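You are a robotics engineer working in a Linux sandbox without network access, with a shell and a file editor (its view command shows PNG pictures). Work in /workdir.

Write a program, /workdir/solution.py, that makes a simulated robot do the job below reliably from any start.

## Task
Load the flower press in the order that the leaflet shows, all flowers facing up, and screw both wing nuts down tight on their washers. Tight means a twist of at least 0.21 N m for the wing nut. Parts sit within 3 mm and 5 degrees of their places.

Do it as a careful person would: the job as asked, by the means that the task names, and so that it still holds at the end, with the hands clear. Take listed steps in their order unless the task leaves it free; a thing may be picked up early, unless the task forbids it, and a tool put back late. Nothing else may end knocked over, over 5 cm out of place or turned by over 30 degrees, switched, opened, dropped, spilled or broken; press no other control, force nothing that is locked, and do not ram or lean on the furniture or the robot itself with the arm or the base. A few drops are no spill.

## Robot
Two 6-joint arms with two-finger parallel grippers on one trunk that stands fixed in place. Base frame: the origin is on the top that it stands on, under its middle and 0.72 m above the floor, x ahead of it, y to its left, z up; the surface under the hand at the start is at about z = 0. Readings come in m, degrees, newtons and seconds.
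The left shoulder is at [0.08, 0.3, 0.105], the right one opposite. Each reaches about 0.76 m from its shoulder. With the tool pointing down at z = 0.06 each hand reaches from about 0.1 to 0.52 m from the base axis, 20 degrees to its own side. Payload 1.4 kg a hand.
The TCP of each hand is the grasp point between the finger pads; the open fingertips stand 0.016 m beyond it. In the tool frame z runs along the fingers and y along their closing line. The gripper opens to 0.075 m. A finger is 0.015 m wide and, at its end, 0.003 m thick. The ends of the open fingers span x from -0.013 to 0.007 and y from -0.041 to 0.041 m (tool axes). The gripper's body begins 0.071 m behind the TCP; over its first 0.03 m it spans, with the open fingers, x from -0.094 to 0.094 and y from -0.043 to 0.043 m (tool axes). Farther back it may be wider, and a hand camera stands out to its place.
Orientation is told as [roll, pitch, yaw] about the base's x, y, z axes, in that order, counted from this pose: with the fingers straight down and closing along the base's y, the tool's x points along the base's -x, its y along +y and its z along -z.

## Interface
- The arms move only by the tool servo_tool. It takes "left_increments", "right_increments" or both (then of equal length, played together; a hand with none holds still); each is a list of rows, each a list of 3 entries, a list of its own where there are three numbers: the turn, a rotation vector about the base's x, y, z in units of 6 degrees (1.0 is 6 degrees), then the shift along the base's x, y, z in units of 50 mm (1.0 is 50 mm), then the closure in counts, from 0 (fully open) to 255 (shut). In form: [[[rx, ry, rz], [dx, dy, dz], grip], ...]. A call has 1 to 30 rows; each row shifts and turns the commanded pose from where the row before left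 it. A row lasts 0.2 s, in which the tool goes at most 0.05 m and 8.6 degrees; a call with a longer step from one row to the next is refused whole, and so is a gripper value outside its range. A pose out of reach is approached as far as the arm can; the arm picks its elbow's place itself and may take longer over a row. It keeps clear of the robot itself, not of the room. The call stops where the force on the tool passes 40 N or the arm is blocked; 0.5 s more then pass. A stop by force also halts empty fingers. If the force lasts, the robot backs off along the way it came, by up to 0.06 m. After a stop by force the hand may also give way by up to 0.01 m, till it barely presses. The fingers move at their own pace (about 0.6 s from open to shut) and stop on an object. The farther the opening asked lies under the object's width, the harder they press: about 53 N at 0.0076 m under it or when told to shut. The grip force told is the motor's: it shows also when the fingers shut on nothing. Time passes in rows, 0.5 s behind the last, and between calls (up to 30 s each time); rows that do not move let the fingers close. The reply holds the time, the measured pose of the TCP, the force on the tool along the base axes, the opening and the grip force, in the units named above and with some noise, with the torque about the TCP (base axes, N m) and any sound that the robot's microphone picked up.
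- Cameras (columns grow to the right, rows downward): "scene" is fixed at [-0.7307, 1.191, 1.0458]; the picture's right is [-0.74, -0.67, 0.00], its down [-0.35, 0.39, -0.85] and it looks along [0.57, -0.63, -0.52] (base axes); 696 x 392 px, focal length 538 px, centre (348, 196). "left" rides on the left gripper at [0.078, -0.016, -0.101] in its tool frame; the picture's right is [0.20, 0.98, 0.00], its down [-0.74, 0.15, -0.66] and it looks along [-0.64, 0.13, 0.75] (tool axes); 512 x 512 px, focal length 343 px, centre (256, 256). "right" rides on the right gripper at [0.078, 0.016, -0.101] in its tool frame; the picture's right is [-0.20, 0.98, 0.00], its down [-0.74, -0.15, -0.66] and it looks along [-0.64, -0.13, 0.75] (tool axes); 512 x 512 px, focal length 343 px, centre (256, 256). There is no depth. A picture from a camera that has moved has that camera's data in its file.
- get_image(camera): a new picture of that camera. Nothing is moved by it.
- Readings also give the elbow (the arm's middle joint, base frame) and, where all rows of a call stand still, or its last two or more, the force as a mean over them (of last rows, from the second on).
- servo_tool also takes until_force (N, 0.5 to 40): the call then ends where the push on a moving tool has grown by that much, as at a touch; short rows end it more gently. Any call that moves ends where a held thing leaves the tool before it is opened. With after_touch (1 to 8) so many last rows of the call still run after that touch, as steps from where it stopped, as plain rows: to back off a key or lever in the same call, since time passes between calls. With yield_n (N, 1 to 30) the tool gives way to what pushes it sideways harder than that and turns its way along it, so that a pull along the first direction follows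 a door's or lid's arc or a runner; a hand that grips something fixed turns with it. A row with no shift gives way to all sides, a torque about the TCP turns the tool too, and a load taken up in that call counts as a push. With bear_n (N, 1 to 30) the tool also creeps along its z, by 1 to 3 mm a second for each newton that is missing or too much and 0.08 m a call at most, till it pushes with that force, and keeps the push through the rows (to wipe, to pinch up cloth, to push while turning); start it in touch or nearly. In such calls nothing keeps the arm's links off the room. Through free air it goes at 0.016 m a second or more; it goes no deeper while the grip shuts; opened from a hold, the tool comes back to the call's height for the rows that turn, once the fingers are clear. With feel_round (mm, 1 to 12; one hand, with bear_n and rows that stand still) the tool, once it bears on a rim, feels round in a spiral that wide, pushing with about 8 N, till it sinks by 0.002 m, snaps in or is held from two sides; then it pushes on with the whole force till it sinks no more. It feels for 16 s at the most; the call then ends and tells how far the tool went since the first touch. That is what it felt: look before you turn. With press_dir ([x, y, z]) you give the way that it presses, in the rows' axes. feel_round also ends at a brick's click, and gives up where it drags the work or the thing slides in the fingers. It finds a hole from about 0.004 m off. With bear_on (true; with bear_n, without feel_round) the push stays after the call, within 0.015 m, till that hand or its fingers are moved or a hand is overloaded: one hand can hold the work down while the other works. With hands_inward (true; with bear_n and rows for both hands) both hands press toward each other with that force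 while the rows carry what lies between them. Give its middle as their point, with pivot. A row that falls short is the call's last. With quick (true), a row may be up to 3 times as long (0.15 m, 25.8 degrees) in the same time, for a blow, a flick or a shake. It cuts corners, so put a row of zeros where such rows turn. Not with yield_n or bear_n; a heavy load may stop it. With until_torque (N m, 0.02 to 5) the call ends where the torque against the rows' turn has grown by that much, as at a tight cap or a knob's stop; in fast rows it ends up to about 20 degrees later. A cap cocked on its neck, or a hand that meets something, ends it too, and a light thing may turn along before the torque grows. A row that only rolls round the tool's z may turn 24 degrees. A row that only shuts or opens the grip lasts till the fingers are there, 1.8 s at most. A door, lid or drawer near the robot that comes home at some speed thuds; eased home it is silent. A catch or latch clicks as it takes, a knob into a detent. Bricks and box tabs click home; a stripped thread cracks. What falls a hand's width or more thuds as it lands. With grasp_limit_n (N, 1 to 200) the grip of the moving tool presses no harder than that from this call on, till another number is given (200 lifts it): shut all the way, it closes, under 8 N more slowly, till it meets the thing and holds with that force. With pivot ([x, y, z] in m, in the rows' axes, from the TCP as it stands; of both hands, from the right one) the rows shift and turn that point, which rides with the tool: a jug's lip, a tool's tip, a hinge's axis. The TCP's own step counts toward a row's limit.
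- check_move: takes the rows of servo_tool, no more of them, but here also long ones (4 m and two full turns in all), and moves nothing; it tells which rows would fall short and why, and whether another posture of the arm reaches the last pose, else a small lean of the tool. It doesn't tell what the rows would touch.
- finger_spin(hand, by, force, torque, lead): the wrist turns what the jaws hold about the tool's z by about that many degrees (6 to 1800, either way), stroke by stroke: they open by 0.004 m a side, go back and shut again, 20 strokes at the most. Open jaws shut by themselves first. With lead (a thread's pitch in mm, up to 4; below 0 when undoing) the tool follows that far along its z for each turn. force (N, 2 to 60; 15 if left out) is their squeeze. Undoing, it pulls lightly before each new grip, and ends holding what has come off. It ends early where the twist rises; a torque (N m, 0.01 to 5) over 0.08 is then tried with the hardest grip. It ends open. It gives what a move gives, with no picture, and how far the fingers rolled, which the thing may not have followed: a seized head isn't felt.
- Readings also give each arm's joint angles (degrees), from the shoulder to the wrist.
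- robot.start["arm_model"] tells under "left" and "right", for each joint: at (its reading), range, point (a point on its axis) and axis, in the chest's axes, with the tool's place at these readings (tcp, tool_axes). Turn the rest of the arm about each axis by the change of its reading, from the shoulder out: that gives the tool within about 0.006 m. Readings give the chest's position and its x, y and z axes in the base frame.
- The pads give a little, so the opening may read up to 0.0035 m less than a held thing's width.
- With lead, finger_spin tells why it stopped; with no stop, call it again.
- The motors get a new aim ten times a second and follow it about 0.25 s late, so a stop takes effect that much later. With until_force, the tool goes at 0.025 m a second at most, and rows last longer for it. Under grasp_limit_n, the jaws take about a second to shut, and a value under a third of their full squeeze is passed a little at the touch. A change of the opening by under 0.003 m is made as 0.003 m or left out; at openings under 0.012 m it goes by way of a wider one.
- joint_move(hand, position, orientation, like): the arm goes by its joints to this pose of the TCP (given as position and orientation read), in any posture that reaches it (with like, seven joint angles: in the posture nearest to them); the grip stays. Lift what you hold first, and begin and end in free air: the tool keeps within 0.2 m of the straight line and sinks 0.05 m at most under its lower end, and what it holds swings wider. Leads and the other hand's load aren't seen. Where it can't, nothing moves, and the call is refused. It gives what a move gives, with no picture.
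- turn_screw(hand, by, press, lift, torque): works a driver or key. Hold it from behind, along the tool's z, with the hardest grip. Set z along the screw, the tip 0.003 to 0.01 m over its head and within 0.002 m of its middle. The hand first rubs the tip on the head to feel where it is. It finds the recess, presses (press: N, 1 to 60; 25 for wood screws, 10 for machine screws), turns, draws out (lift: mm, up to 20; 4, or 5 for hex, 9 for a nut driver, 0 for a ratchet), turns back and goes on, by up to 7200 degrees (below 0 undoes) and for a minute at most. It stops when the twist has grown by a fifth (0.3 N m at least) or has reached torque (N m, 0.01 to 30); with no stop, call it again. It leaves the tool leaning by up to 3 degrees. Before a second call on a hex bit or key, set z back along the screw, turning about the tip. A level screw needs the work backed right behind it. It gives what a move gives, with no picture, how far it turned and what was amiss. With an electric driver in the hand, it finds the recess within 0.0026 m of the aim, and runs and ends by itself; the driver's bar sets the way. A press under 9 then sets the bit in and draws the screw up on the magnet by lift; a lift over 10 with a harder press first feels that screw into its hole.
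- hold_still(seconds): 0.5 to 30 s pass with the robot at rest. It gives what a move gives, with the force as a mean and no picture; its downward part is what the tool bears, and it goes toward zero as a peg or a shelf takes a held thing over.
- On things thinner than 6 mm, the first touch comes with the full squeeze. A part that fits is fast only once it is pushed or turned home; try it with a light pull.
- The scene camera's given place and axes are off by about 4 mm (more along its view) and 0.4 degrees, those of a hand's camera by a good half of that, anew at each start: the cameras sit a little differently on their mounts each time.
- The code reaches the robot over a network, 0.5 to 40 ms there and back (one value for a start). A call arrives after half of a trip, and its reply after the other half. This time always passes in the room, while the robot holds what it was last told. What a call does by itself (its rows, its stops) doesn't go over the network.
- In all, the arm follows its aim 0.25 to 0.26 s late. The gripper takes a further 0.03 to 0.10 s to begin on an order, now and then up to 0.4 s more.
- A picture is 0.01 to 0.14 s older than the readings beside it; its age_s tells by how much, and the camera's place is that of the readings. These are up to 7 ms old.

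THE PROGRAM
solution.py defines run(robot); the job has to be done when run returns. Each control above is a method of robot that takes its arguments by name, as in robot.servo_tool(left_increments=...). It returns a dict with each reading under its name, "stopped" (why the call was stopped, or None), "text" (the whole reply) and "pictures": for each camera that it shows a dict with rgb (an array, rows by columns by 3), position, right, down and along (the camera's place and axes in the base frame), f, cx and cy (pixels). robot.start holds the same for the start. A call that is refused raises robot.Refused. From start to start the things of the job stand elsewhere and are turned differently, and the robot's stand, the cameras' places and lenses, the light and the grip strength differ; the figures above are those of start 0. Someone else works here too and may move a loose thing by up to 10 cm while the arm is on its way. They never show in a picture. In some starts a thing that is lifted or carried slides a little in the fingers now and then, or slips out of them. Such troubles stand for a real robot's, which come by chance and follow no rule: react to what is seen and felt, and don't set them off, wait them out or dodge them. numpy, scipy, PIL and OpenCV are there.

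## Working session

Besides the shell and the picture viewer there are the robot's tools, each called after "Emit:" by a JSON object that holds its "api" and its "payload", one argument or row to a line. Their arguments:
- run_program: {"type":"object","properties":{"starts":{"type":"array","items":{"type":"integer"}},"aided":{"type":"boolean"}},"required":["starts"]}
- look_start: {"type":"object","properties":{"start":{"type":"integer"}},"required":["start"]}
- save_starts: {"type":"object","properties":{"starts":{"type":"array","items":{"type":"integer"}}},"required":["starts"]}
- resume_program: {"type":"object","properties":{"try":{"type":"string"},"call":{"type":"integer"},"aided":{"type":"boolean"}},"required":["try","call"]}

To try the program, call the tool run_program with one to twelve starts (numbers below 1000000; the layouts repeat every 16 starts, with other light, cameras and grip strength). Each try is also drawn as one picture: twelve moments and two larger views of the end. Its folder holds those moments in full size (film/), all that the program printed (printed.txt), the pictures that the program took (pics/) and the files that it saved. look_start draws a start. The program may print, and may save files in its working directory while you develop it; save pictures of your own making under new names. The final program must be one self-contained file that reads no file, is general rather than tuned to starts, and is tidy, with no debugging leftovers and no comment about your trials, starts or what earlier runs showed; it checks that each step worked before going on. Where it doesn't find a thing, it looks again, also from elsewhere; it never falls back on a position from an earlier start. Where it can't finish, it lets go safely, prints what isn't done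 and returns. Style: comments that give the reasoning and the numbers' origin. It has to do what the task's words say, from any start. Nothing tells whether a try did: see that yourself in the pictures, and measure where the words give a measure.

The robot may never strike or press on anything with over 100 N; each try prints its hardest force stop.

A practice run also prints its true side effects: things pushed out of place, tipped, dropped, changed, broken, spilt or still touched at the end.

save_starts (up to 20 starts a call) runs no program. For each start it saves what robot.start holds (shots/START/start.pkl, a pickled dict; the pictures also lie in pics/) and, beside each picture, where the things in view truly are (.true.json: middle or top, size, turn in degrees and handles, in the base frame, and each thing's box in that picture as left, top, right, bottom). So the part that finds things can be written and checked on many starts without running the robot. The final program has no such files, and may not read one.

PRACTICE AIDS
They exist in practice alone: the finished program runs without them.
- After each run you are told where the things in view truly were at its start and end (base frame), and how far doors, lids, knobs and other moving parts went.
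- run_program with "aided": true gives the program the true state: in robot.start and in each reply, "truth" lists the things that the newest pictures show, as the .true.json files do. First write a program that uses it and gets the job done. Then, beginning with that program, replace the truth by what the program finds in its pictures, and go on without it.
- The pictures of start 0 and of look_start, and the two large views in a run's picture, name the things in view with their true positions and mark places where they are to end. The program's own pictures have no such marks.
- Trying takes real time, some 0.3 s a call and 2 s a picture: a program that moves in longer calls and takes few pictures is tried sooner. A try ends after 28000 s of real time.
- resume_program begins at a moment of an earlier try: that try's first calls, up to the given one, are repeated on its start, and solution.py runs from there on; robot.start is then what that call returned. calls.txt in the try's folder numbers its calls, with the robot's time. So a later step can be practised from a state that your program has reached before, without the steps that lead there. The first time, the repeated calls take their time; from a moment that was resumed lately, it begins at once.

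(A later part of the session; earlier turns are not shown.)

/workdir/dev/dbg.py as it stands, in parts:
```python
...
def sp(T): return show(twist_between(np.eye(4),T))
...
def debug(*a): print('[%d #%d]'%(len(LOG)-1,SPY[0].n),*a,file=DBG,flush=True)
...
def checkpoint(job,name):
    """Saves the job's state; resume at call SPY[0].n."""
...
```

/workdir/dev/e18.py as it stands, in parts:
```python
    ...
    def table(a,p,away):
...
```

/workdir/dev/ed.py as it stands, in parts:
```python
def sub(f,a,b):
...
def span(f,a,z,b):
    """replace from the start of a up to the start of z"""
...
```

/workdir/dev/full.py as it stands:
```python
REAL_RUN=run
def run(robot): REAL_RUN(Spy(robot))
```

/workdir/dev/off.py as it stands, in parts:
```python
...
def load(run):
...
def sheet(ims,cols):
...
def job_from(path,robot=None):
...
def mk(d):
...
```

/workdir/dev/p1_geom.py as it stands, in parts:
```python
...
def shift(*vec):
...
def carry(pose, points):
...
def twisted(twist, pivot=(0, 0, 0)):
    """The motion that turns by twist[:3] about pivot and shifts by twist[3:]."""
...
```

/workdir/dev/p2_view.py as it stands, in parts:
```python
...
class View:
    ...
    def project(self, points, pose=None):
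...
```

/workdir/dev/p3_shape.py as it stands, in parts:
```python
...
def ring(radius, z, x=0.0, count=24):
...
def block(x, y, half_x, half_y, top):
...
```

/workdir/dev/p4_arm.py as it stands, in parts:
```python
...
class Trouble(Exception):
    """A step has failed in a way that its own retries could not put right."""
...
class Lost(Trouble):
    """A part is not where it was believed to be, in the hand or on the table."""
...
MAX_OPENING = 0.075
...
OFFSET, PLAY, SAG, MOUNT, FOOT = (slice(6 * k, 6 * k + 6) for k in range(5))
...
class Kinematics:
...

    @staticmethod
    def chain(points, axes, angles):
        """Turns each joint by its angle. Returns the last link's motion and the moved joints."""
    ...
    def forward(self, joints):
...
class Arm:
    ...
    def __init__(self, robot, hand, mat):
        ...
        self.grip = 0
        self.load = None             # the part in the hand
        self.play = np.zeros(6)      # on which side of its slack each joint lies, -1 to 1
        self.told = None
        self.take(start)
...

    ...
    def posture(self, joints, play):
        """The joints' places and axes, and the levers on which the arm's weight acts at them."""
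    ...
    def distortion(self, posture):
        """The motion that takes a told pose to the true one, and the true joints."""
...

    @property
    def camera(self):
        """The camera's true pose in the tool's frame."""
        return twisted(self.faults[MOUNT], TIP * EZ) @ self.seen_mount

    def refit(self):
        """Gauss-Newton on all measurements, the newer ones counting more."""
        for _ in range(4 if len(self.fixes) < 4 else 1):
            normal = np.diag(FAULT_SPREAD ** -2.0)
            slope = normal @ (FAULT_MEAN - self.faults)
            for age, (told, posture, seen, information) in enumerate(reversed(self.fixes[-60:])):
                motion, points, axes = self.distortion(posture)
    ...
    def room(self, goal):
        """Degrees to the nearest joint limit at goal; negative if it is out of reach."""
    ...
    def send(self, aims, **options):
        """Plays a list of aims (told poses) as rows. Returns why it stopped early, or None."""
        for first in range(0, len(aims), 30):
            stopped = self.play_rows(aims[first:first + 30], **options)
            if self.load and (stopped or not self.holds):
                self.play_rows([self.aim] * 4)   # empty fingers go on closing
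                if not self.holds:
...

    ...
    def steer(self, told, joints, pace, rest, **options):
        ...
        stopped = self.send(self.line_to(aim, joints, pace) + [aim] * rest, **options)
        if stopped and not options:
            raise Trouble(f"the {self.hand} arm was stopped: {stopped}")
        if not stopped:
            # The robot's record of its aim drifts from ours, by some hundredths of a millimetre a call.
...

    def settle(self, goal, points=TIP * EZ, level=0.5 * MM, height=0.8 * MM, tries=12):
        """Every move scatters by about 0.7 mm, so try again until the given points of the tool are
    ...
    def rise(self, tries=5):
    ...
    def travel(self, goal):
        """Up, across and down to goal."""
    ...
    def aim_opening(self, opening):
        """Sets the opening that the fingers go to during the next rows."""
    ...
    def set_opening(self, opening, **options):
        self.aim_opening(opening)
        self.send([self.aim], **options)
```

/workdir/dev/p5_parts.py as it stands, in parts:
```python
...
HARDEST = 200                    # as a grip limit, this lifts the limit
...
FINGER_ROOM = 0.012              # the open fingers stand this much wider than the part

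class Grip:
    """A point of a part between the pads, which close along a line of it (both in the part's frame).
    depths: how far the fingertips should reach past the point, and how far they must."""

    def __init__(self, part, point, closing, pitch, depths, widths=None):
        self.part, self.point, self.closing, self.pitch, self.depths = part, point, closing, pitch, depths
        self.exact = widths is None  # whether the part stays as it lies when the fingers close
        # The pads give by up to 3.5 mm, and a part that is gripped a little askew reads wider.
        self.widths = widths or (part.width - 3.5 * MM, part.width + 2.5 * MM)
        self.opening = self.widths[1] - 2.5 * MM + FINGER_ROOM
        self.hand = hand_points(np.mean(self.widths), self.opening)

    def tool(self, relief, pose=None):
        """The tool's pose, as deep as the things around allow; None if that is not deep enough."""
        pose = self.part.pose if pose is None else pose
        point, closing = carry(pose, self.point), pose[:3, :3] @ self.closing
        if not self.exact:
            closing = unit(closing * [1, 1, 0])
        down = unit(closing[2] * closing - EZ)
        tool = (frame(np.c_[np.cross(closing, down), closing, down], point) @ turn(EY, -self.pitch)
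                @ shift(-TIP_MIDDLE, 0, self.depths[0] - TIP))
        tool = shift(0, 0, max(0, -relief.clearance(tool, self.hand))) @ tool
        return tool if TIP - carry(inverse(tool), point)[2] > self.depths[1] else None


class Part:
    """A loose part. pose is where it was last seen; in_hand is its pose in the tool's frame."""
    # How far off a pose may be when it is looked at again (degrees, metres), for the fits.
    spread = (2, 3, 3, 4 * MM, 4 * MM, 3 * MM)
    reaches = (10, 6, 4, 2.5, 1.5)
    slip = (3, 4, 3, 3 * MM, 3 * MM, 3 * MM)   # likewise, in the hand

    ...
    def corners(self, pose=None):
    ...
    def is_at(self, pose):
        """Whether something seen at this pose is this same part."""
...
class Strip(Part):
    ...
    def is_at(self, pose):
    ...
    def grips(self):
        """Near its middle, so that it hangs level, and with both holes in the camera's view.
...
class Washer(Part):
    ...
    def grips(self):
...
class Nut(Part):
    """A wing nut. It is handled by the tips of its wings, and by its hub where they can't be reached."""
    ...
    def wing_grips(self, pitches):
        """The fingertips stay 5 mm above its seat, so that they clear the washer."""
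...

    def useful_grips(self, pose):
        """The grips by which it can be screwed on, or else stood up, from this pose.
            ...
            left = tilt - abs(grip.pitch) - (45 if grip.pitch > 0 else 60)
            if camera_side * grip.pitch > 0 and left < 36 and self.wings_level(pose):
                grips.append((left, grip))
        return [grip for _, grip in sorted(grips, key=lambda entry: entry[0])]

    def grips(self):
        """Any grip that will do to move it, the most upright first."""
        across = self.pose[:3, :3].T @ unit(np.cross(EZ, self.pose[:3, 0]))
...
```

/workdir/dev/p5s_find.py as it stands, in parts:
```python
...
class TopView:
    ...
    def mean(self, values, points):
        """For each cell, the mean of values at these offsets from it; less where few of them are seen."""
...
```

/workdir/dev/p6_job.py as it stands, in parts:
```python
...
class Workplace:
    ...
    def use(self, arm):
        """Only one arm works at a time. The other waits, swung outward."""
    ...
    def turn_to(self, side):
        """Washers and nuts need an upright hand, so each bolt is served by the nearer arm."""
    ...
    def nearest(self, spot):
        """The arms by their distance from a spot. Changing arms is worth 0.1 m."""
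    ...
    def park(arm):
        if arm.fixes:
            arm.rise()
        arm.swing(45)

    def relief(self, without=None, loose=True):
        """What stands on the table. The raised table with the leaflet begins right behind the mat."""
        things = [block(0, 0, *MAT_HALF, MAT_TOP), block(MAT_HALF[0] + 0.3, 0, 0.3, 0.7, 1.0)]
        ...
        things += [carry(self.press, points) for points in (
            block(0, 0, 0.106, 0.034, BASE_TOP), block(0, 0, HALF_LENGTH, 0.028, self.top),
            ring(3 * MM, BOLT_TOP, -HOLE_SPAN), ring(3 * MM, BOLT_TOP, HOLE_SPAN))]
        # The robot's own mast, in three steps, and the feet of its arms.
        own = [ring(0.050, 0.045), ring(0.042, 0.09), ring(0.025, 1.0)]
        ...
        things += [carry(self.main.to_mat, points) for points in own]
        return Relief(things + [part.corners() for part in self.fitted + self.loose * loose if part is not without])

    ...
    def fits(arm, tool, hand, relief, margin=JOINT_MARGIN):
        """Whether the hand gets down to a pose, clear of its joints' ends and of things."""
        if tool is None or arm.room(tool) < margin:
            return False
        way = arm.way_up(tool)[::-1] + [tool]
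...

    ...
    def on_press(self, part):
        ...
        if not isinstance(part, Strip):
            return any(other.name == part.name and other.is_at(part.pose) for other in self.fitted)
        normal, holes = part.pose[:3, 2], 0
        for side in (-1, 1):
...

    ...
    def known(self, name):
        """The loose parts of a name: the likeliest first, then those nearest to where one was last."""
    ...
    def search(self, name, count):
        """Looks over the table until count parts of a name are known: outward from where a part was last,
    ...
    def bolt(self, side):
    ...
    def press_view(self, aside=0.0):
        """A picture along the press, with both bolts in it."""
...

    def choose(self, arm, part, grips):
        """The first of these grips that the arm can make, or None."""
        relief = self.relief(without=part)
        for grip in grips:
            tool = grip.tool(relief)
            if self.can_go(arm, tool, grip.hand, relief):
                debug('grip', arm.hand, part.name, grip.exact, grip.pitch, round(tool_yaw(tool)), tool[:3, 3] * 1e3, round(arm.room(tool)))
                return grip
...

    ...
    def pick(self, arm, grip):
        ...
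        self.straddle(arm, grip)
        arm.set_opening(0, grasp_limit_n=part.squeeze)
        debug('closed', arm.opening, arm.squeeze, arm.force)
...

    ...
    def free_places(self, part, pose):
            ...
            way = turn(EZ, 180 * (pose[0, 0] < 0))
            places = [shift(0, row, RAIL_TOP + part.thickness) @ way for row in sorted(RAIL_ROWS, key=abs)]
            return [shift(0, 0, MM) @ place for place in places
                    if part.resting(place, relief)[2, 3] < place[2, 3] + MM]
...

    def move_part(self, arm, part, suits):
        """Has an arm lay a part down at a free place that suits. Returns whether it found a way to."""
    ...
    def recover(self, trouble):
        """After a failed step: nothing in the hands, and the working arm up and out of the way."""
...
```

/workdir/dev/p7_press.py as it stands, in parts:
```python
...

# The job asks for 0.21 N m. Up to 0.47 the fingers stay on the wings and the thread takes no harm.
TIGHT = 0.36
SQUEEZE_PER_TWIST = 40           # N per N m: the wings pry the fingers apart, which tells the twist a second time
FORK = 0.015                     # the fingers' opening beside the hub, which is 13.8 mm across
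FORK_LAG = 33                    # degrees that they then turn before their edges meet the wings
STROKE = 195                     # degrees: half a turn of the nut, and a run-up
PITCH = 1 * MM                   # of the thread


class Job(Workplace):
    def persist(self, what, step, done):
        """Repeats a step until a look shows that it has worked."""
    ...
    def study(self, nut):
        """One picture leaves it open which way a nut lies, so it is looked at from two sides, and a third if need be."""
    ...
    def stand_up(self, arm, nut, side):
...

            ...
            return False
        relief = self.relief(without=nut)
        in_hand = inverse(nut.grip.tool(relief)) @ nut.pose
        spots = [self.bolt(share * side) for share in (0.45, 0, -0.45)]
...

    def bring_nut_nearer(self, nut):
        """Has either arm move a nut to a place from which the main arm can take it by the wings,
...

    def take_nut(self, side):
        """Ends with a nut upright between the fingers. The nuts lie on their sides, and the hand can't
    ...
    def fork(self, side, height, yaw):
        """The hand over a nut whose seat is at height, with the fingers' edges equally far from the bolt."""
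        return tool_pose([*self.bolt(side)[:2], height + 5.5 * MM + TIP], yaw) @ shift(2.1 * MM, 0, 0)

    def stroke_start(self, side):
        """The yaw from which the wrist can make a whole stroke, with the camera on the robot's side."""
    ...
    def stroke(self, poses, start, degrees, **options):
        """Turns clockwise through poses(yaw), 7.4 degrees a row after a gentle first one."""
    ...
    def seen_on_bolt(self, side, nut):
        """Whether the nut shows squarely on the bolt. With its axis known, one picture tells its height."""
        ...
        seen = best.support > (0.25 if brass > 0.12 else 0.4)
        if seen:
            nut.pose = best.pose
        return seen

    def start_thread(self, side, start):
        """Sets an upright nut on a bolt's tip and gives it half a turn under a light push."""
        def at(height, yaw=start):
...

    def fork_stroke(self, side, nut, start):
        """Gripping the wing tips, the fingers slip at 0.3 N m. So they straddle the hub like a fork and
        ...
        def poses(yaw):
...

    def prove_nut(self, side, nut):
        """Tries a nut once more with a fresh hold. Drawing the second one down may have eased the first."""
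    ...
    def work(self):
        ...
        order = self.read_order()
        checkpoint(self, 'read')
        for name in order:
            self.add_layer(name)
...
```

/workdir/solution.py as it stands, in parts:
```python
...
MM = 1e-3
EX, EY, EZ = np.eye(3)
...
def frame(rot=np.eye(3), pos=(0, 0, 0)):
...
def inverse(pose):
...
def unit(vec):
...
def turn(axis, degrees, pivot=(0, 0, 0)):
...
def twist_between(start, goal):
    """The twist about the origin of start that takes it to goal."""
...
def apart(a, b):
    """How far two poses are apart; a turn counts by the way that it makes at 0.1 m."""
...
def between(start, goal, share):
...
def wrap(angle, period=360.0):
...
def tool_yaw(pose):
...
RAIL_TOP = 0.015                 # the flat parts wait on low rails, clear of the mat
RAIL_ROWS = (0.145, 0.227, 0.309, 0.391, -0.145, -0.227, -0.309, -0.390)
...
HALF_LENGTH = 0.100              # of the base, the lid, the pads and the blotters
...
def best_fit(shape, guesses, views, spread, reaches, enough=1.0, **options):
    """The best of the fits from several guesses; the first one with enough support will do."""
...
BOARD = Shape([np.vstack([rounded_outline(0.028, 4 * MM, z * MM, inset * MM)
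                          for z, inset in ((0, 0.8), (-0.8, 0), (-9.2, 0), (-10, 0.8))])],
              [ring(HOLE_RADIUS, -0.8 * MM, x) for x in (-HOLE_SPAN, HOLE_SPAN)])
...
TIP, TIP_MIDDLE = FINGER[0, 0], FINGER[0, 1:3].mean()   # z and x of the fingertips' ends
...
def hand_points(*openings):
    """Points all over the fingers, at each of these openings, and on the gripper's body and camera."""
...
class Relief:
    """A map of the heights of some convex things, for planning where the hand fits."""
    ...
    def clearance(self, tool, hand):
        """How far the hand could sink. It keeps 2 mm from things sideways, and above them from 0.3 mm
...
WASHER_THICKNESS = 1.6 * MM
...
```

Emit:
{"api": "run_program", "payload": {
  "starts": [0]
}}

```text
start 0: the program ran to its end; ended at 100 s after 65 calls; force stops 0; side effects: none; picture: runs/035_start0/film.png
truly, at the start (base frame, m): corrugated card pad middle [0.275, 0.195, 0.017], turned 0.0 degrees; flower blotter middle [0.275, -0.177, 0.016], turned 0.0 degrees; corrugated card pad middle [0.275, 0.277, 0.017], turned 0.0 degrees; flower blotter middle [0.275, -0.259, 0.016], turned 0.0 degrees; corrugated card pad middle [0.275, 0.359, 0.017], turned 0.0 degrees; flower blotter middle [0.275, -0.095, 0.016], turned 0.0 degrees; corrugated card pad middle [0.275, 0.441, 0.017], turned 0.0 degrees; flower press lid middle [0.275, -0.34, 0.02], turned 0.0 degrees; flower press base middle [0.275, 0.05, 0.033], turned -90.0 degrees; project board middle [0.275, 0.05, 0.008], turned -90.0 degrees; leaflet middle [0.502, -0.057, 0.273], turned -91.0 degrees; project board middle [0.085, 0.338, -0.156], turned -90.0 degrees; filled resin mould middle [0.7, 0.33, 0.146], turned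 90.0 degrees; yellow t-shirt middle [0.14, 0.64, 0.032], its own corners (two of the hem, then the upper outer ends) [[0.144, 0.561, 0.001], [0.141, 0.633, 0.001], [0.244, 0.679, 0.001], [0.065, 0.579, 0.001]], the middle of its top edge [0.165, 0.734, 0.002], 21% lying open; dish of teal paint middle [0.71, 0.44, 0.148], turned 90.0 degrees
truly, at the end (base frame, m): corrugated card pad middle [0.275, 0.195, 0.017], turned 0.0 degrees; flower blotter middle [0.275, -0.177, 0.016], turned 0.0 degrees; corrugated card pad middle [0.275, 0.277, 0.017], turned 0.0 degrees; flower blotter middle [0.275, -0.259, 0.016], turned 0.0 degrees; corrugated card pad middle [0.275, 0.359, 0.017], turned 0.0 degrees; flower blotter middle [0.275, -0.095, 0.016], turned 0.0 degrees; corrugated card pad middle [0.275, 0.441, 0.017], turned 0.0 degrees; flower press lid middle [0.275, -0.34, 0.02], turned 0.0 degrees; washer middle [0.19, 0.025, 0.017], turned -90.0 degrees; washer middle [0.19, -0.025, 0.017], turned -90.0 degrees; wing nut middle [0.088, 0.023, 0.005], turned 50.0 degrees; wing nut middle [0.066, 0.117, 0.005], turned -18.0 degrees; flower press base middle [0.275, 0.05, 0.033], turned -90.0 degrees; project board middle [0.275, 0.05, 0.008], turned -90.0 degrees; yellow t-shirt middle [0.14, 0.64, 0.032], its own corners (two of the hem, then the upper outer ends) [[0.144, 0.561, 0.001], [0.141, 0.633, 0.001], [0.244, 0.679, 0.001], [0.065, 0.579, 0.001]], the middle of its top edge [0.165, 0.734, 0.002], 21% lying open; leaflet middle [0.502, -0.057, 0.273], turned -91.0 degrees
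left [ 0.1  -1.09  0.08 -7.91  4.65 -1.55] [-0.05  0.36 -0.01  0.09 -0.72 -3.35] [  0.   0.   0. 266.  56.   0.]
right [-0.16 -1.07 -0.17 -8.89  5.9  -3.55] [-0.12 -0.11 -0.19  0.39 -0.71  0.31] [  0.   0.   0. 266.  56.   0.]
```

```bash
cd /workdir/dev; cat > /tmp/a.py <<'E'
exec(open('/workdir/dev/off.py').read())
log=load('035_start0'); print([(k,d['hand'][0],d['tag'],d['fixed']) for k,d in enumerate(log)][-7:])
P=pickle.load(open('/workdir/runs/035_start0/poses.pkl','rb'))
ims=[]
for k,T in zip((-4,-2),P):
    v=mk(log[k]); im=cv2.resize(v.rgb.astype(np.uint8)[...,::-1].copy(),None,fx=1.5,fy=1.5)
    def line(a,b,c):
        p=v.project(carry(T,np.array([a,b])))*1.5; cv2.line(im,tuple(p[0].astype(int).tolist()),tuple(p[1].astype(int).tolist()),c,1)
    if k==-4:
        for x in np.arange(-.1,.161,.02): line([x,0,0],[x,0,-.2],(0,255,0) if abs(x-.1)>1e-6 else (0,0,255))
        for z in np.arange(0,-.201,-.02): line([-.1,0,z],[.16,0,z],(0,255,0) if abs(z+.1)>1e-6 else (0,0,255))
    else:
        for y in np.arange(-.06,.061,.02): line([-.1,y,0],[-.1,y,-.2],(0,255,0))
    ims.append(im)
sheet(ims,2)
for f in sorted(glob.glob('/workdir/runs/033*/ck_*.pkl')):
    if 'lid' in f or 'nut' in f: continue
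    j=job_from(f)
    print(f[23:],[ (carry(a.to_mat@twisted(a.faults[FOOT],a.kin.points[0]),a.kin.points[0])-a.kin.points[0])[:2]*1e3 for a in j.arms],j.main.to_mat[:2,3]*1e3,[np.degrees(a.faults[OFFSET][1:4]) for a in j.arms])
E
python3 /tmp/a.py | sed 's/array//g'
```

```text
[(15, 'l', 'press_view', True), (16, 'l', 'run', True), (17, 'l', 'run', True), (18, 'r', 'run', True), (19, 'l', 'run', True), (20, 'r', 'run', True), (21, 'r', 'run', True)]
121/ck_read.pkl [([-286.71,  -45.09]), ([-258.88,  -50.2 ])] [-270.  -60.] [([-0.64, -0.19, -2.53]), ([-0.1 ,  0.37,  3.66])]
122/ck_read.pkl [([-264.36,  -47.75]), ([-276.02,  -49.21])] [-266.  -40.] [([0.9 , 0.53, 2.02]), ([ 0.29,  0.46, -0.54])]
122/ck_washers.pkl [([-263.97,  -47.9 ]), ([-274.59,  -49.32])] [-266.  -40.] [([0.74, 0.35, 2.25]), ([-0.13,  0.7 , -0.38])]
123/ck_read.pkl [([-278.9 ,  -51.83]), ([-278.21,  -50.44])] [-278.  -40.] [([ 0.13,  0.73, -1.69]), ([-0.36,  0.68, -1.33])]
123/ck_washers.pkl [([-278.18,  -51.14]), ([-278.02,  -49.64])] [-278.  -40.] [([ 0.01,  0.76, -1.54]), ([-0.95,  0.79, -1.17])]
124/ck_read.pkl [([-282.15, -248.6 ]), ([-268.46, -251.61])] [-278. -256.] [([ 0.51, -0.44, -1.37]), ([ 0.63, -0.06,  0.98])]
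124/ck_washers.pkl [([-282.26, -248.47]), ([-268.46, -251.61])] [-278. -256.] [([ 0.72, -0.1 , -1.83]), ([ 0.63, -0.06,  0.98])]
125/ck_read.pkl [([-297.55,  -49.86]), ([-252.34,  -49.32])] [-286.79  -43.  ] [([-0.33, -0.2 , -5.07]), ([-0.13,  1.26,  4.22])]
125/ck_washers.pkl [([-296.6 ,  -49.87]), ([-251.54,  -48.43])] [-286.79  -43.  ] [([-0.76, -0.05, -4.84]), ([-0.84,  0.64,  5.24])]
126/ck_read.pkl [([-284.32,  -51.26]), ([-278.68,  -49.63])] [-270.  -60.] [([-0.32,  0.01, -2.24]), ([-0.21, -0.02, -0.86])]
126/ck_washers.pkl [([-283.99,  -51.15]), ([-278.88,  -49.07])] [-270.  -60.] [([-0.41,  0.68, -2.77]), ([-0.56,  0.26, -1.05])]
127/ck_read.pkl [([-264.32,  -53.91]), ([-288.77,  -50.31])] [-278.  -56.] [([-0.31,  0.61,  2.17]), ([ 0.15,  0.4 , -3.77])]
127/ck_washers.pkl [([-263.96,  -53.28]), ([-288.23,  -49.62])] [-278.  -56.] [([-0.21,  0.28,  2.73]), ([-0.17,  0.56, -3.57])]
128/ck_read.pkl [([-274.01,  -51.49]), ([-276.  ,  -50.76])] [-274.  -56.] [([ 0.01,  0.45, -0.07]), ([ 0.53,  0.63, -0.89])]
128/ck_washers.pkl [([-273.93,  -51.42]), ([-275.18,  -50.37])] [-274.  -56.] [([0.11, 0.23, 0.1 ]), ([-0.19,  0.39, -0.38])]
130/ck_read.pkl [([-259.64,  -47.2 ]), ([-269.27,  -50.11])] [-262.  -44.] [([-0.22,  1.49,  2.08]), ([-0.04,  0.01,  1.62])]
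130/ck_washers.pkl [([-259.41,  -47.62]), ([-268.52,  -49.73])] [-262.  -44.] [([-0.29,  1.11,  2.68]), ([-0.64, -0.53,  2.33])]
135/ck_read.pkl [([-293.85,  -47.72]), ([-276.73,  -47.82])] [-278.  -44.] [([-0.18, -0.03, -4.63]), ([ 0.25, -0.26, -0.43])]
135/ck_washers.pkl [([-293.24,  -48.28]), ([-276.76,  -46.87])] [-278.  -44.] [([-0.22,  0.45, -4.82]), ([-0.44,  0.05, -0.73])]
```

View /tmp/s.png

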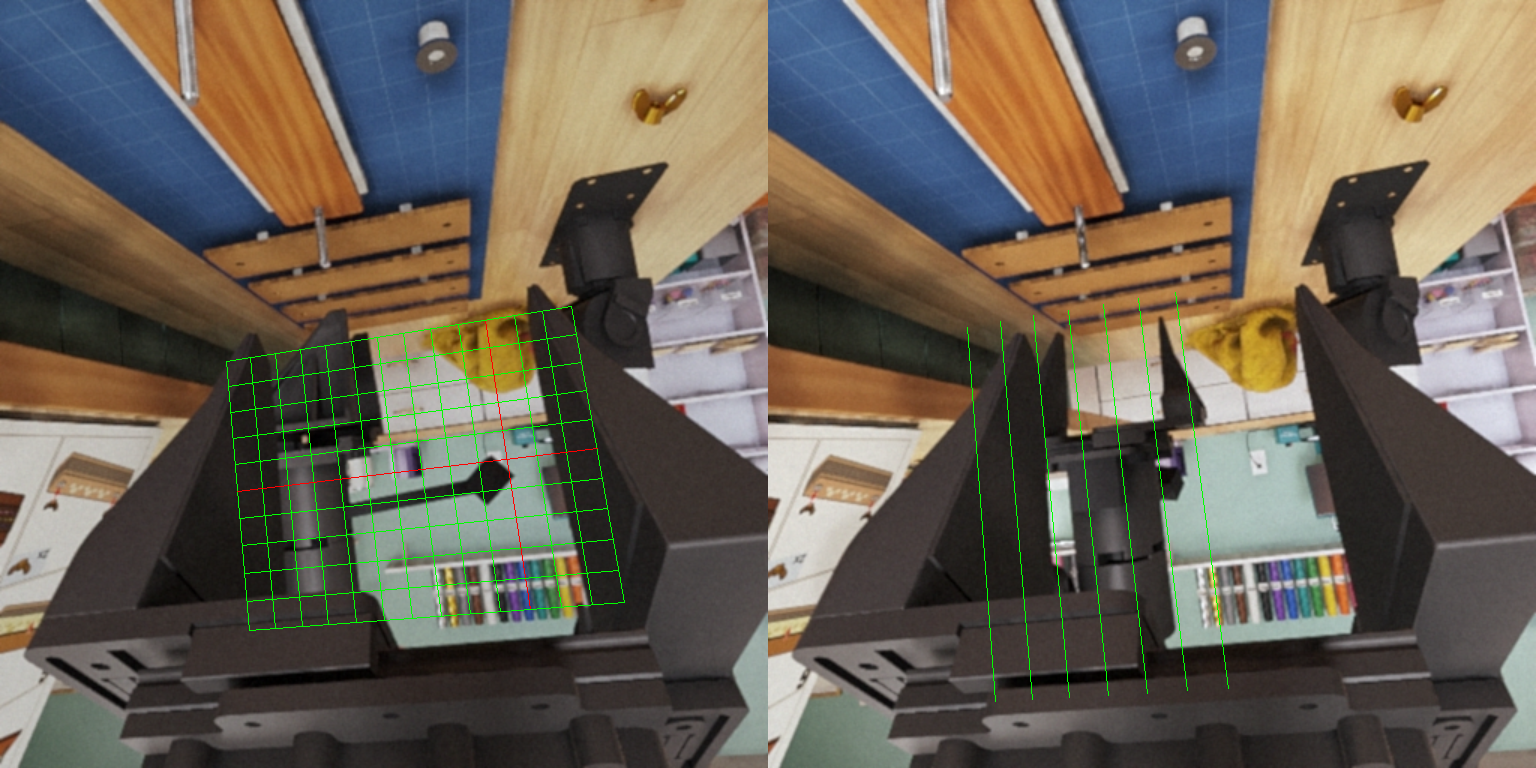

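```bash
cd /workdir/dev; cat > /tmp/a.py <<'E'
exec(open('/workdir/dev/off.py').read())
log=load('035_start0')
ims=[]
B=shift(-.275,-.05,0)
for k in (-4,-1):
    v=mk(log[k]); im=cv2.resize(v.rgb.astype(np.uint8)[...,::-1].copy(),None,fx=1.5,fy=1.5)
    def loop(P,c):
        p=v.project(carry(B,P))*1.5; cv2.polylines(im,[p.astype(np.int32)],True,c,1)
    loop(block(.06,.3,.04,.1,.003)[[0,1,3,2]],(0,255,0))
    for r,z in((.045,0.003),(.045,.06),(.045,.15)): loop(ring(r,z)+[.06,.3,0],(0,0,255))
    for r,z in((.05,0),(.05,.045),(.042,.09),(.025,.15)): loop(ring(r,z),(255,0,0))
    ims.append(im[:560])
sheet(ims,2)
for f in sorted(glob.glob('/workdir/runs/033*/ck_read.pkl')):
    j=job_from(f); e=[]
    for a in j.arms:
        told=a.kin.forward(a.kin.rest)[0]
        true=a.distortion(a.posture(a.kin.rest,np.zeros(6)))[0]@told
        e.append((true-told)[:3,3]*1e3)
    print(f[23:26],e,np.mean(e,0),[np.degrees(a.faults[OFFSET][[0,4,5]]) for a in j.arms])
E
python3 /tmp/a.py | sed 's/array//g'
```

```text
121 [([-275.27,  -52.2 ,    1.35]), ([-275.83,  -52.35,    2.15])] [-275.55  -52.28    1.75] [([-0.16, -2.46,  1.71]), ([0.25, 1.73, 1.3 ])]
122 [([-275.91,  -50.35,    0.93]), ([-276.47,  -49.48,    0.75])] [-276.19  -49.91    0.84] [([ 0.  , -1.34, -1.67]), ([-0.2 , -0.69, -0.69])]
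123 [([-275.6 ,  -49.57,    0.27]), ([-275.91,  -49.74,    1.05])] [-275.75  -49.65    0.66] [([ 0.26,  1.39, -0.63]), ([-0.1 , -1.02, -1.79])]
124 [([-275.7 , -251.1 ,    0.92]), ([-272.68, -252.5 ,    1.46])] [-274.19 -251.8     1.19] [([-0.08, -0.87,  0.84]), ([0.49, 1.75, 0.04])]
125 [([-275.14,  -51.68,    0.89]), ([-275.83,  -50.87,    1.69])] [-275.49  -51.28    1.29] [([-0.62, -1.54, -2.17]), ([0.8 , 1.38, 0.36])]
126 [([-275.63,  -51.12,    1.12]), ([-275.57,  -50.13,    1.77])] [-275.6   -50.63    1.45] [([ 0.11, -0.06, -1.83]), ([ 0.14,  0.54, -0.24])]
127 [([-276.37,  -49.63,    2.04]), ([-275.49,  -50.12,    1.24])] [-275.93  -49.87    1.64] [([0.29, 2.75, 1.79]), ([ 0.14,  0.35, -0.2 ])]
128 [([-276.1 ,  -50.38,    0.39]), ([-275.83,  -49.82,    0.89])] [-275.96  -50.1     0.64] [([-0.1 , -0.83, -3.45]), ([-0.12, -0.72, -0.07])]
130 [([-274.9 ,  -49.25,   -0.05]), ([-276.32,  -48.97,    1.9 ])] [-275.61  -49.11    0.92] [([0.11, 0.84, 4.91]), ([-0.26, -1.43, -1.09])]
135 [([-274.64,  -52.72,    0.35]), ([-273.9 ,  -50.28,    1.67])] [-274.27  -51.5     1.01] [([-0.2 , -1.9 ,  1.46]), ([ 0.26,  1.14, -1.88])]
```

View /tmp/s.png

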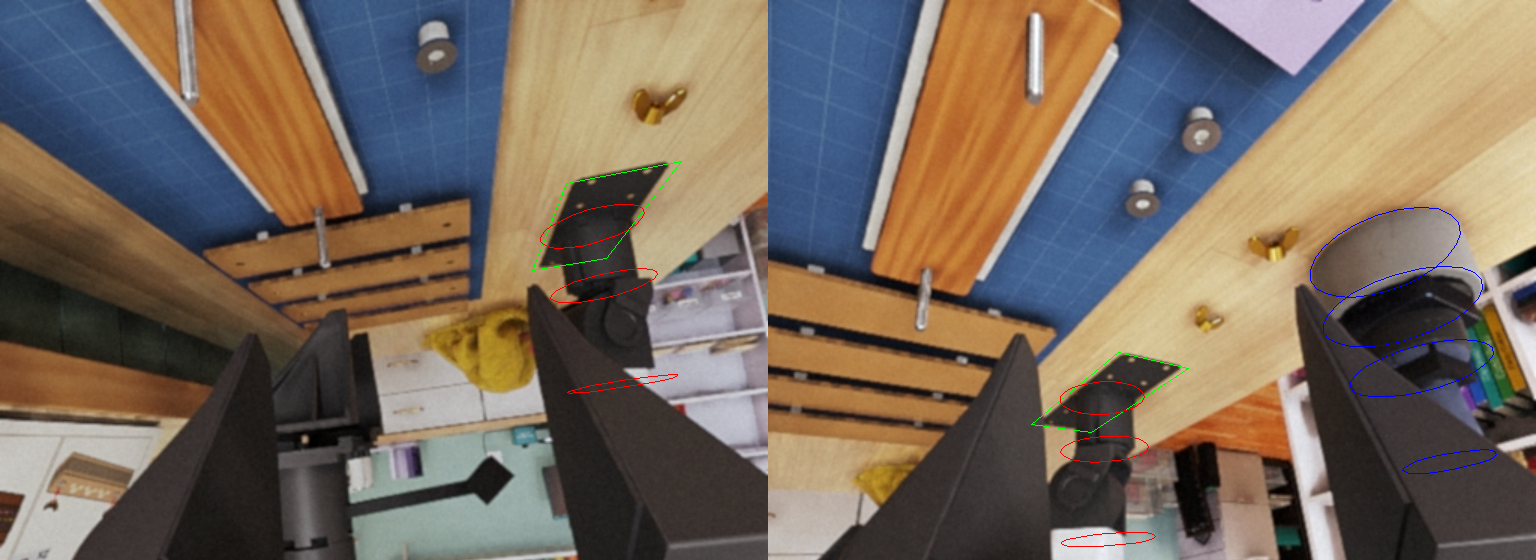

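```bash
cd /workdir; for r in 123 125 126 127 128; do grep "on bolt" runs/033_start$r/debug.txt | awk '{printf "%s ",$5}'; echo; done; grep -n "MAT_HALF\|RAIL_ROWS\|PEDESTALS\|RAIL_TOP\|HOLE_RADIUS" dev/p2_view.py | head; grep -h "grip .* wing nut" runs/033*/debug.txt | awk '{print $7,$8}' | sort | uniq -c; grep -h "stopped='" runs/033_start128/replies.txt | grep -v "torque grew" | cut -c1-200; grep -B1 "stopped='" runs/033_start128/replies.txt | grep -B1 "force on the tool" | grep "^#" | cut -c1-200
```

```text
52.6 56.3 57.6 56.6 55.6 55.2 55.5 53.9 53.8 53.7 53.1 53.9 51.9 53.5 57.6 55.7 55.3 55.2 54.8 54.2 54.2 52.4 51.9 52.4 51.4 51.5 52.0 50.9 
53.4 56.4 55.2 55.0 54.0 53.8 53.3 53.0 52.1 51.9 51.1 50.9 50.6 52.6 55.1 56.5 55.6 55.0 55.1 54.6 54.3 53.7 52.8 52.8 52.1 51.4 51.4 50.7 
52.4 56.5 56.9 56.6 56.1 56.1 55.8 55.1 54.1 54.1 53.1 52.1 51.5 54.0 54.8 56.2 55.7 54.3 55.2 54.8 54.6 53.1 52.8 52.3 52.0 51.2 52.9 50.2 
52.3 57.6 55.8 55.7 55.2 54.8 53.4 53.0 53.0 52.8 51.6 51.7 51.3 53.2 55.9 56.0 55.4 55.0 54.6 54.0 53.3 53.0 52.4 51.8 51.5 52.8 51.3 50.8 51.7 
51.1 56.4 56.6 56.0 55.3 55.1 54.3 54.1 53.4 52.5 52.7 52.0 52.2 51.8 51.4 60.1 55.4 56.0 55.5 54.9 54.5 54.5 53.8 53.4 52.9 52.3 51.8 51.2 51.8 50.8 
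9:MAT_HALF = np.array([0.120, 0.420])
12:RAIL_TOP = 0.015                 # the flat parts wait on low rails, clear of the mat
13:RAIL_ROWS = (0.145, 0.227, 0.309, 0.391, -0.145, -0.227, -0.309, -0.390)
14:PEDESTALS = ((-0.085, -0.025), (-0.085, -0.075))   # and the washers on short posts
18:HOLE_RADIUS = 0.0038
107:    parts = (x < HALF_LENGTH) & (np.abs(y[..., None] - RAIL_ROWS).min(-1) < 0.027)
108:    return (x < MAT_HALF[0]) & (np.abs(y) < MAT_HALF[1]) & ~press & ~parts
185:            trust = weights * tukey(miss, scale) * (np.abs(spots[:, :2]) < MAT_HALF - 0.005).all(1)
217:    reach = int(np.hypot(*MAT_HALF) / cell) + 8
222:        blue, near = bare_mat(spots), (np.abs(spots) < MAT_HALF + 0.025).all(-1)
      2 False -20
      1 False -25
      1 False -5
     10 False 0
      1 True -25
      8 True -30
     17 True 0
      9 True 40
   stopped='stopped in row 1 (left hand): the force on the tool passed its limit at 40 N (the readings are from after the stop); the commanded pose is now the measured one' time_s: 825.6 | left_positi
#619 servo_tool {'left_increments': ([0.0, 0.0, 0.0, 0.0, 0.0, 0.0], 1, 255), 'grasp_limit_n': 200}
```

```bash
cd /workdir/dev; cat > /tmp/e.py <<'E'
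exec(open('/workdir/dev/ed.py').read())
# ---- arm
f='p4_arm.py'
sub(f,'''        self.load = None             # the part in the hand
''','''        self.load = None             # the part in the hand
        self.barred = []             # the poses at which it has run into something
''')
sub(f,'''    @property
    def camera(self):
        """The camera's true pose''','''    @property
    def base(self):
        """The robot's base frame. In the start's posture a hand's reading is true to 2 mm or so,
        while the scene camera has placed the mat only to a centimetre."""
        told = self.kin.forward(self.kin.rest)[0]
        true = self.distortion(self.posture(self.kin.rest, np.zeros(6)))[0] @ told
        return shift((true - self.to_mat @ told)[:2, 3], 0) @ self.to_mat

    @property
    def camera(self):
        """The camera's true pose''')
sub(f,'''        """Plays a list of aims (told poses) as rows. Returns why it stopped early, or None."""
''','''        """Plays a list of aims (told poses) as rows. Returns why it stopped early, or None."""
        steps = [(before, aim, twist_between(before, aim)) for before, aim in zip([self.aim] + aims, aims)]
        aims = [between(before, aim, share) for before, aim, step in steps for share in np.linspace(0, 1, 2 + int(
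            max(np.linalg.norm(step[:3]) / np.radians(8.5), np.linalg.norm(step[3:]) / 0.049)))[1:]]
''')
sub(f,'''        if stopped and not options:
''','''        if stopped and not options:
            self.barred.append(self.pose)
''')
# ---- parts
f='p5_parts.py'
span(f,'class Grip:','class Part:','''class Grip:
    """A point of a part between the pads, which close along a line of it (both in the part's frame).
    depths: how far the fingertips should reach past the point, and how far they must.
    span: the width there, if it is a place where the part may turn as the fingers close."""

    def __init__(self, part, point, closing, pitch, depths, span=None, roll=0):
        self.part, self.point, self.closing, self.depths = part, point, closing, depths
        self.pitch, self.roll, self.exact = pitch, roll, span is None
        if self.exact:   # the pads give by up to 3.5 mm, and a part that is gripped a little askew reads wider
            self.widths = (part.width - 3.5 * MM, part.width + 2.5 * MM)
            self.opening, self.squeeze = part.width + FINGER_ROOM, part.squeeze
        else:            # a hard grip would wrench it round against the table
            self.widths = (5 * MM, span + 5 * MM)
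            self.opening, self.squeeze = span + 9 * MM, 12
        self.hand = hand_points(np.mean(self.widths), self.opening)

    def tool(self, relief, pose=None):
        """The tool's pose, as deep as the things around allow; None if that is not deep enough."""
        pose = self.part.pose if pose is None else pose
        point, closing, needed = carry(pose, self.point), pose[:3, :3] @ self.closing, self.depths[1]
        if not isinstance(self.part, Strip):   # closing up a slope, a fingertip would pass over the lower side
            closing, needed = unit(closing * [1, 1, 0]), needed + abs(closing[2]) * self.widths[0] / 2
        down = unit(closing[2] * closing - EZ)
        tool = (frame(np.c_[np.cross(closing, down), closing, down], point) @ turn(EX, self.roll)
                @ turn(EY, -self.pitch) @ shift(-TIP_MIDDLE, 0, self.depths[0] - TIP))
        tool = shift(0, 0, max(0, -relief.clearance(tool, self.hand))) @ tool
        return tool if TIP - carry(inverse(tool), point)[2] > needed else None


''')
span(f,'''    @staticmethod
    def wings_level''','    def useful_grips','')
sub(f,'''            if camera_side * grip.pitch > 0 and left < 36 and self.wings_level(pose):
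                grips.append((left, grip))
''','''            if camera_side * grip.pitch > 0 and left < 36:
                grips.append((abs(left - 22), grip))
''')
span(f,'''        """Any grip that will do to move it''',None,'''        """Any grip that will do to move it, the most upright first. Close to the robot itself,
        there may be room for the hand only if it leans sideways."""
        across = self.pose[:3, :3].T @ unit(np.cross(EZ, self.pose[:3, 0]))
        along = self.pose[:3, :3].T @ unit(self.pose[:3, 0] * [1, 1, 0])
        leans = [(pitch, 0) for pitch in range(-35, 46, 5)]
        leans += [(pitch, roll) for pitch in range(-24, 25, 12) for roll in (-20, -12, 12, 20)]
        for pitch, roll in sorted(leans, key=lambda lean: abs(lean[0]) + 2 * abs(lean[1])):
            yield from self.wing_grips([pitch]) * (roll == 0)
            for skew in (0, 0.2, -0.2, 0.4, -0.4, 0.6, -0.6):
                yield from (Grip(self, 5 * MM * EZ, way * unit(across + skew * along), pitch, (5 * MM, -MM),
                                 (15.5 + 14 * abs(skew)) * MM, roll) for way in (1, -1))
''')
# ---- workplace
f='p6_job.py'
sub(f,'''    def relief(self, without=None, loose=True):
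        """What stands on the table. The raised''','''    def relief(self, without=None, loose=True, top=None):
        """What stands on the table. The raised''')
sub(f,"block(0, 0, HALF_LENGTH, 0.028, self.top),","block(0, 0, HALF_LENGTH, 0.028, top or self.top),")
span(f,'''        # The robot's own mast''','''        return Relief(things''','''        # The robot's own mast, in three steps, and each arm's foot, with a berth for the hand's body, on its plate.
        own = [ring(0.050, 0.045), ring(0.042, 0.09), ring(0.025, 1.0)]
        own += [points + arm.kin.points[0] * [1, 1, 0] for arm in self.arms for points in (
            ring(0.045, 0.15), block(0, 0, 0.025, 0.115, 0.05), block(0, 0, 0.04, 0.1, 0.005))]
        base = max(self.arms, key=lambda arm: len(arm.fixes)).base
        things += [carry(base, points) for points in own]
''')
sub(f,'''        if tool is None or arm.room(tool) < margin:
''','''        if tool is None or any(apart(tool, pose) < 0.03 for pose in arm.barred) or arm.room(tool) < margin:
''')
sub(f,'''            return any(other.name == part.name and other.is_at(part.pose) for other in self.fitted)
''','''            x, y, z = np.abs(carry(inverse(self.press), part.corners().mean(0)))
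            return (x < 0.108 and y < 0.036 and z < self.top
                    or any(other.name == part.name and other.is_at(part.pose) for other in self.fitted))
''')
sub(f,'''    def choose(self, arm, part, grips):
        """The first of these grips that the arm can make, or None."""
        relief = self.relief(without=part)
''','''    def choose(self, arm, part, grips, top=None):
        """The first of these grips that the arm can make, or None."""
        relief = self.relief(without=part, top=top)
''')
sub(f,"grip.exact, grip.pitch, round(tool_yaw","grip.exact, grip.pitch, grip.roll, round(tool_yaw")
sub(f,"grasp_limit_n=part.squeeze","grasp_limit_n=grip.squeeze")
sub(f,'''            places = [shift(0, row, RAIL_TOP + part.thickness) @ way for row in sorted(RAIL_ROWS, key=abs)]
''','''            # A little farther from the press than the racks' middles, so that a finger fits in between.
            places = [shift(0, row + 3 * MM * np.sign(row), RAIL_TOP + part.thickness) @ way
                      for row in sorted(RAIL_ROWS, key=abs)]
''')
sub(f,'''        try:
            arm.rise()
            if arm.load:
''','''        try:
            if arm.squeeze > 1.0 and not arm.load:
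                arm.set_opening(arm.opening + FINGER_ROOM)
            arm.rise()
            if arm.load:
''')
# ---- job
f='p7_press.py'
sub(f,"TIGHT = 0.36\n","TIGHT = 0.33\n")
sub(f,"# The job asks for 0.21 N m. Up to 0.47 the fingers stay on the wings and the thread takes no harm.","# The job asks for 0.21 N m. The twist is felt to about 0.05 N m, and the fingers stay on the wings up to 0.45.")
sub(f,"FORK_LAG = 33 ","FORK_LAG = 31 ")
sub(f,"PITCH = 1 * MM                   # of the thread\n","PITCH = 1 * MM                   # of the thread\nLOADED_TOP = 0.050               # of the lid on the whole stack\n")
sub(f,'''        relief = self.relief(without=nut)
        if not any(self.move_part(arm, nut, suits)''','''        relief = self.relief(without=nut, top=LOADED_TOP)
        if not any(self.move_part(arm, nut, suits)''')
sub(f,'''    def take_nut(self, side):''','''    def make_room(self):
        """The stack would hem in a nut that lies close beside the press, so such a one is moved beforehand."""
        self.hint = -0.1 * EX
        self.search("wing nut", 2)
        for nut in self.known("wing nut"):
            try:
                if (np.abs(carry(inverse(self.press), nut.pose[:3, 3])[:2]) < [0.16, 0.09]).all():
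                    self.study(nut)
                    if not any(self.choose(arm, nut, nut.grips(), LOADED_TOP) for arm in self.nearest(nut.pose[:3, 3])):
                        self.bring_nut_nearer(nut)
            except Trouble as trouble:
                self.recover(trouble)
        self.loose = [part for part in self.loose if part.name != "wing nut" or part.support > 0.5]
        self.stray, self.mistaken = None, []

    def take_nut(self, side):''')
sub(f,"height + 5.5 * MM + TIP], yaw) @ shift(2.1 * MM, 0, 0)","height + 3.5 * MM + TIP], yaw) @ shift(3 * MM, 0, 0)")
sub(f,'''        if seen:
            nut.pose = best.pose
        return seen
''','''        if seen:
            # A picture tells the height to 1.2 mm, so the height that was expected has its say.
            lower = 0 if nut.pose is None else best.pose[2, 3] - nut.pose[2, 3]
            nut.pose = shift(0, 0, -lower / 2 * (abs(lower) < 2.5 * MM)) @ best.pose
        return seen
''')
span(f,'    def fork_stroke(self','    def prove_nut','''    def tighten(self, side, nut, yaw, end, felt):
        """Goes on with a stroke in small steps until the twist is TIGHT or the hold gives. Returns its last yaw."""
        def poses(yaw):
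            return self.fork(side, self.top + WASHER_THICKNESS, yaw)

        arm, peak, sink = self.main, 0, 0
        while True:
            by_wrist = np.mean(felt[-2:]) - np.median(nut.free_twists or [0.11])
            twist, off = (by_wrist + arm.squeeze / SQUEEZE_PER_TWIST) / 2, (arm.pose - poses(yaw))[:3, 3]
            debug('  twist', round(yaw), round(by_wrist, 2), arm.squeeze, arm.opening, off * 1e3)
            # Off the bolt's axis both readings mislead. A hand that climbs, or a twist that falls, is about to slip.
            if twist > 0.15 and (np.linalg.norm(off[:2]) > 3 * MM or off[2] > 2.5 * MM) or twist < peak - 0.08:
                return yaw
            nut.tight = twist > TIGHT
            if nut.tight or yaw < end - 8 or arm.opening > FORK + 4.5 * MM:
                return yaw
            # A finger's slanted back rides up on its wing, so the hand aims lower by as much.
            peak, sink = max(peak, twist), np.clip(sink + off[2] / 2, 0, 3 * MM)
            self.stroke(lambda yaw: shift(0, 0, -sink) @ poses(yaw), yaw, 4)
            felt, yaw = felt + [self.twist()], yaw - 4

    def fork_stroke(self, side, nut, start):
        """Gripping the wing tips, the fingers slip at 0.3 N m. So they straddle the hub like a fork and
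        push the wings round with their edges, for half a turn or until the nut is tight."""
        def poses(yaw):
            return self.fork(side, max(nut.pose[2, 3] - PITCH / 4, self.top + WASHER_THICKNESS), yaw)

        def first_yaw():
            # Closing 15 degrees short of the wings, the fingers can't press on a nut that is already tight.
            return min(start, start + 8 - (start + 8 - (nut.wings - FORK_LAG + 15)) % 180)

        arm, end = self.main, start - STROKE
        arm.aim_opening(MAX_OPENING)
        arm.travel(poses(first_yaw()))
        if not self.seen_on_bolt(side, nut):
            raise Lost(nut, "does not show on its bolt")
        if abs(wrap(first_yaw() - tool_yaw(arm.pose))) > 20:
            return
        yaw = first = first_yaw()
        arm.settle(poses(first), [[0, side * 0.01, TIP] for side in (-1, 1)], level=0.9 * MM, tries=4)
        blocked = arm.set_opening(FORK, grasp_limit_n=HARDEST)
        debug('forked', arm.opening, arm.squeeze, blocked)
        if not blocked and arm.opening < FORK + 3 * MM and arm.squeeze < 8:
            stopped = self.stroke(poses, first, first - end, until_torque=0.15)
            felt, yaw = [self.twist()], first + wrap(tool_yaw(arm.pose) - first + 100) - 100
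            debug('stroke', round(first), round(yaw), stopped, arm.torque, arm.squeeze, arm.opening, arm.force)
            if stopped or arm.squeeze > 0.08 * SQUEEZE_PER_TWIST:
                yaw = self.tighten(side, nut, yaw, end, felt)
            else:
                nut.free_twists += felt
        turned = max(wrap(nut.wings - FORK_LAG - first + 15, 180) - 15 + first - yaw, 0)
        nut.pose = nut.pose @ shift(0, 0, -PITCH * turned / 360) @ turn(EZ, -turned)
        arm.set_opening(MAX_OPENING)

    def screw_down(self, side, nut, start):
        """It has 5 mm of thread to go: ten strokes, and two or three to tighten."""
        for _ in range(20):
            self.fork_stroke(side, nut, start)
            if nut.tight and nut.pose[2, 3] > self.top + WASHER_THICKNESS + 3 * MM:
                nut.tight = False
                raise Trouble("the wing nut sticks before it is down on its washer")
            if nut.tight:
                return
        raise Trouble("the wing nut does not come tight")

    def find_press(self):
        """A slipping finger may have pushed the base aside in its cradle. The lid shows where it is now."""
        view, lid = self.press_view(), shift(0, 0, self.top) @ self.press
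        guesses = [shift(x * MM, y * MM, 0) @ lid @ turn(EZ, yaw)
                   for yaw in (0, -4, 4) for x in (0, -5, 5) for y in (0, -5, 5)]
        fit = best_fit(BOARD, guesses, [view], (0, 0, 3, 4 * MM, 4 * MM, 0), Part.reaches, 0.55)
        debug('find press', sp(inverse(lid) @ fit.pose), round(fit.support, 2))
        if fit.support > 0.45 and apart(lid, fit.pose) > 2 * MM:   # the lid has a millimetre of play on the bolts
            self.press = shift(0, 0, -self.top) @ fit.pose

    def add_nut(self, side):
        def step():
            nonlocal nut
            self.use(self.main).aim_opening(MAX_OPENING)
            if nut.pose is not None and nut.pose[2, 3] < BOLT_TOP - 4.5 * MM:   # so far down it can't have come off
                self.find_press()
            else:
                self.main.travel(self.fork(side, BOLT_TOP + 0.01, start))
                if not self.seen_on_bolt(side, nut):
                    nut.pose = None
                    nut = self.start_thread(side, start)
            self.screw_down(side, nut, start)

        self.turn_to(side)
        nut, start = Nut(), self.stroke_start(side)
        debug('start', self.main.hand, start)
        self.hint = self.bolt(side) * 0.5 - 0.11 * EX
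        self.persist("screwing a wing nut on", step, lambda: nut.tight)
        self.fitted.append(nut)
        self.left["wing nut"] -= 1
        return nut

''')
sub(f,'''        checkpoint(self, 'read')
''','''        self.make_room()
        checkpoint(self, 'read')
''')
f='p4_arm.py'
sub(f,'''        self.aim_opening(opening)
        self.send([self.aim], **options)''','''        self.aim_opening(opening)
        return self.send([self.aim], **options)''')
E
python3 /tmp/e.py && python3 build.py dbg.py full.py && python3 -c "
import ast;ast.parse(open('/workdir/solution.py').read())"; grep -n "wings_level" p*.py; tail -c 300 p5_parts.py
```

```text
 self.wing_grips([pitch]) * (roll == 0)
            for skew in (0, 0.2, -0.2, 0.4, -0.4, 0.6, -0.6):
                yield from (Grip(self, 5 * MM * EZ, way * unit(across + skew * along), pitch, (5 * MM, -MM),
                                 (15.5 + 14 * abs(skew)) * MM, roll) for way in (1, -1))
```

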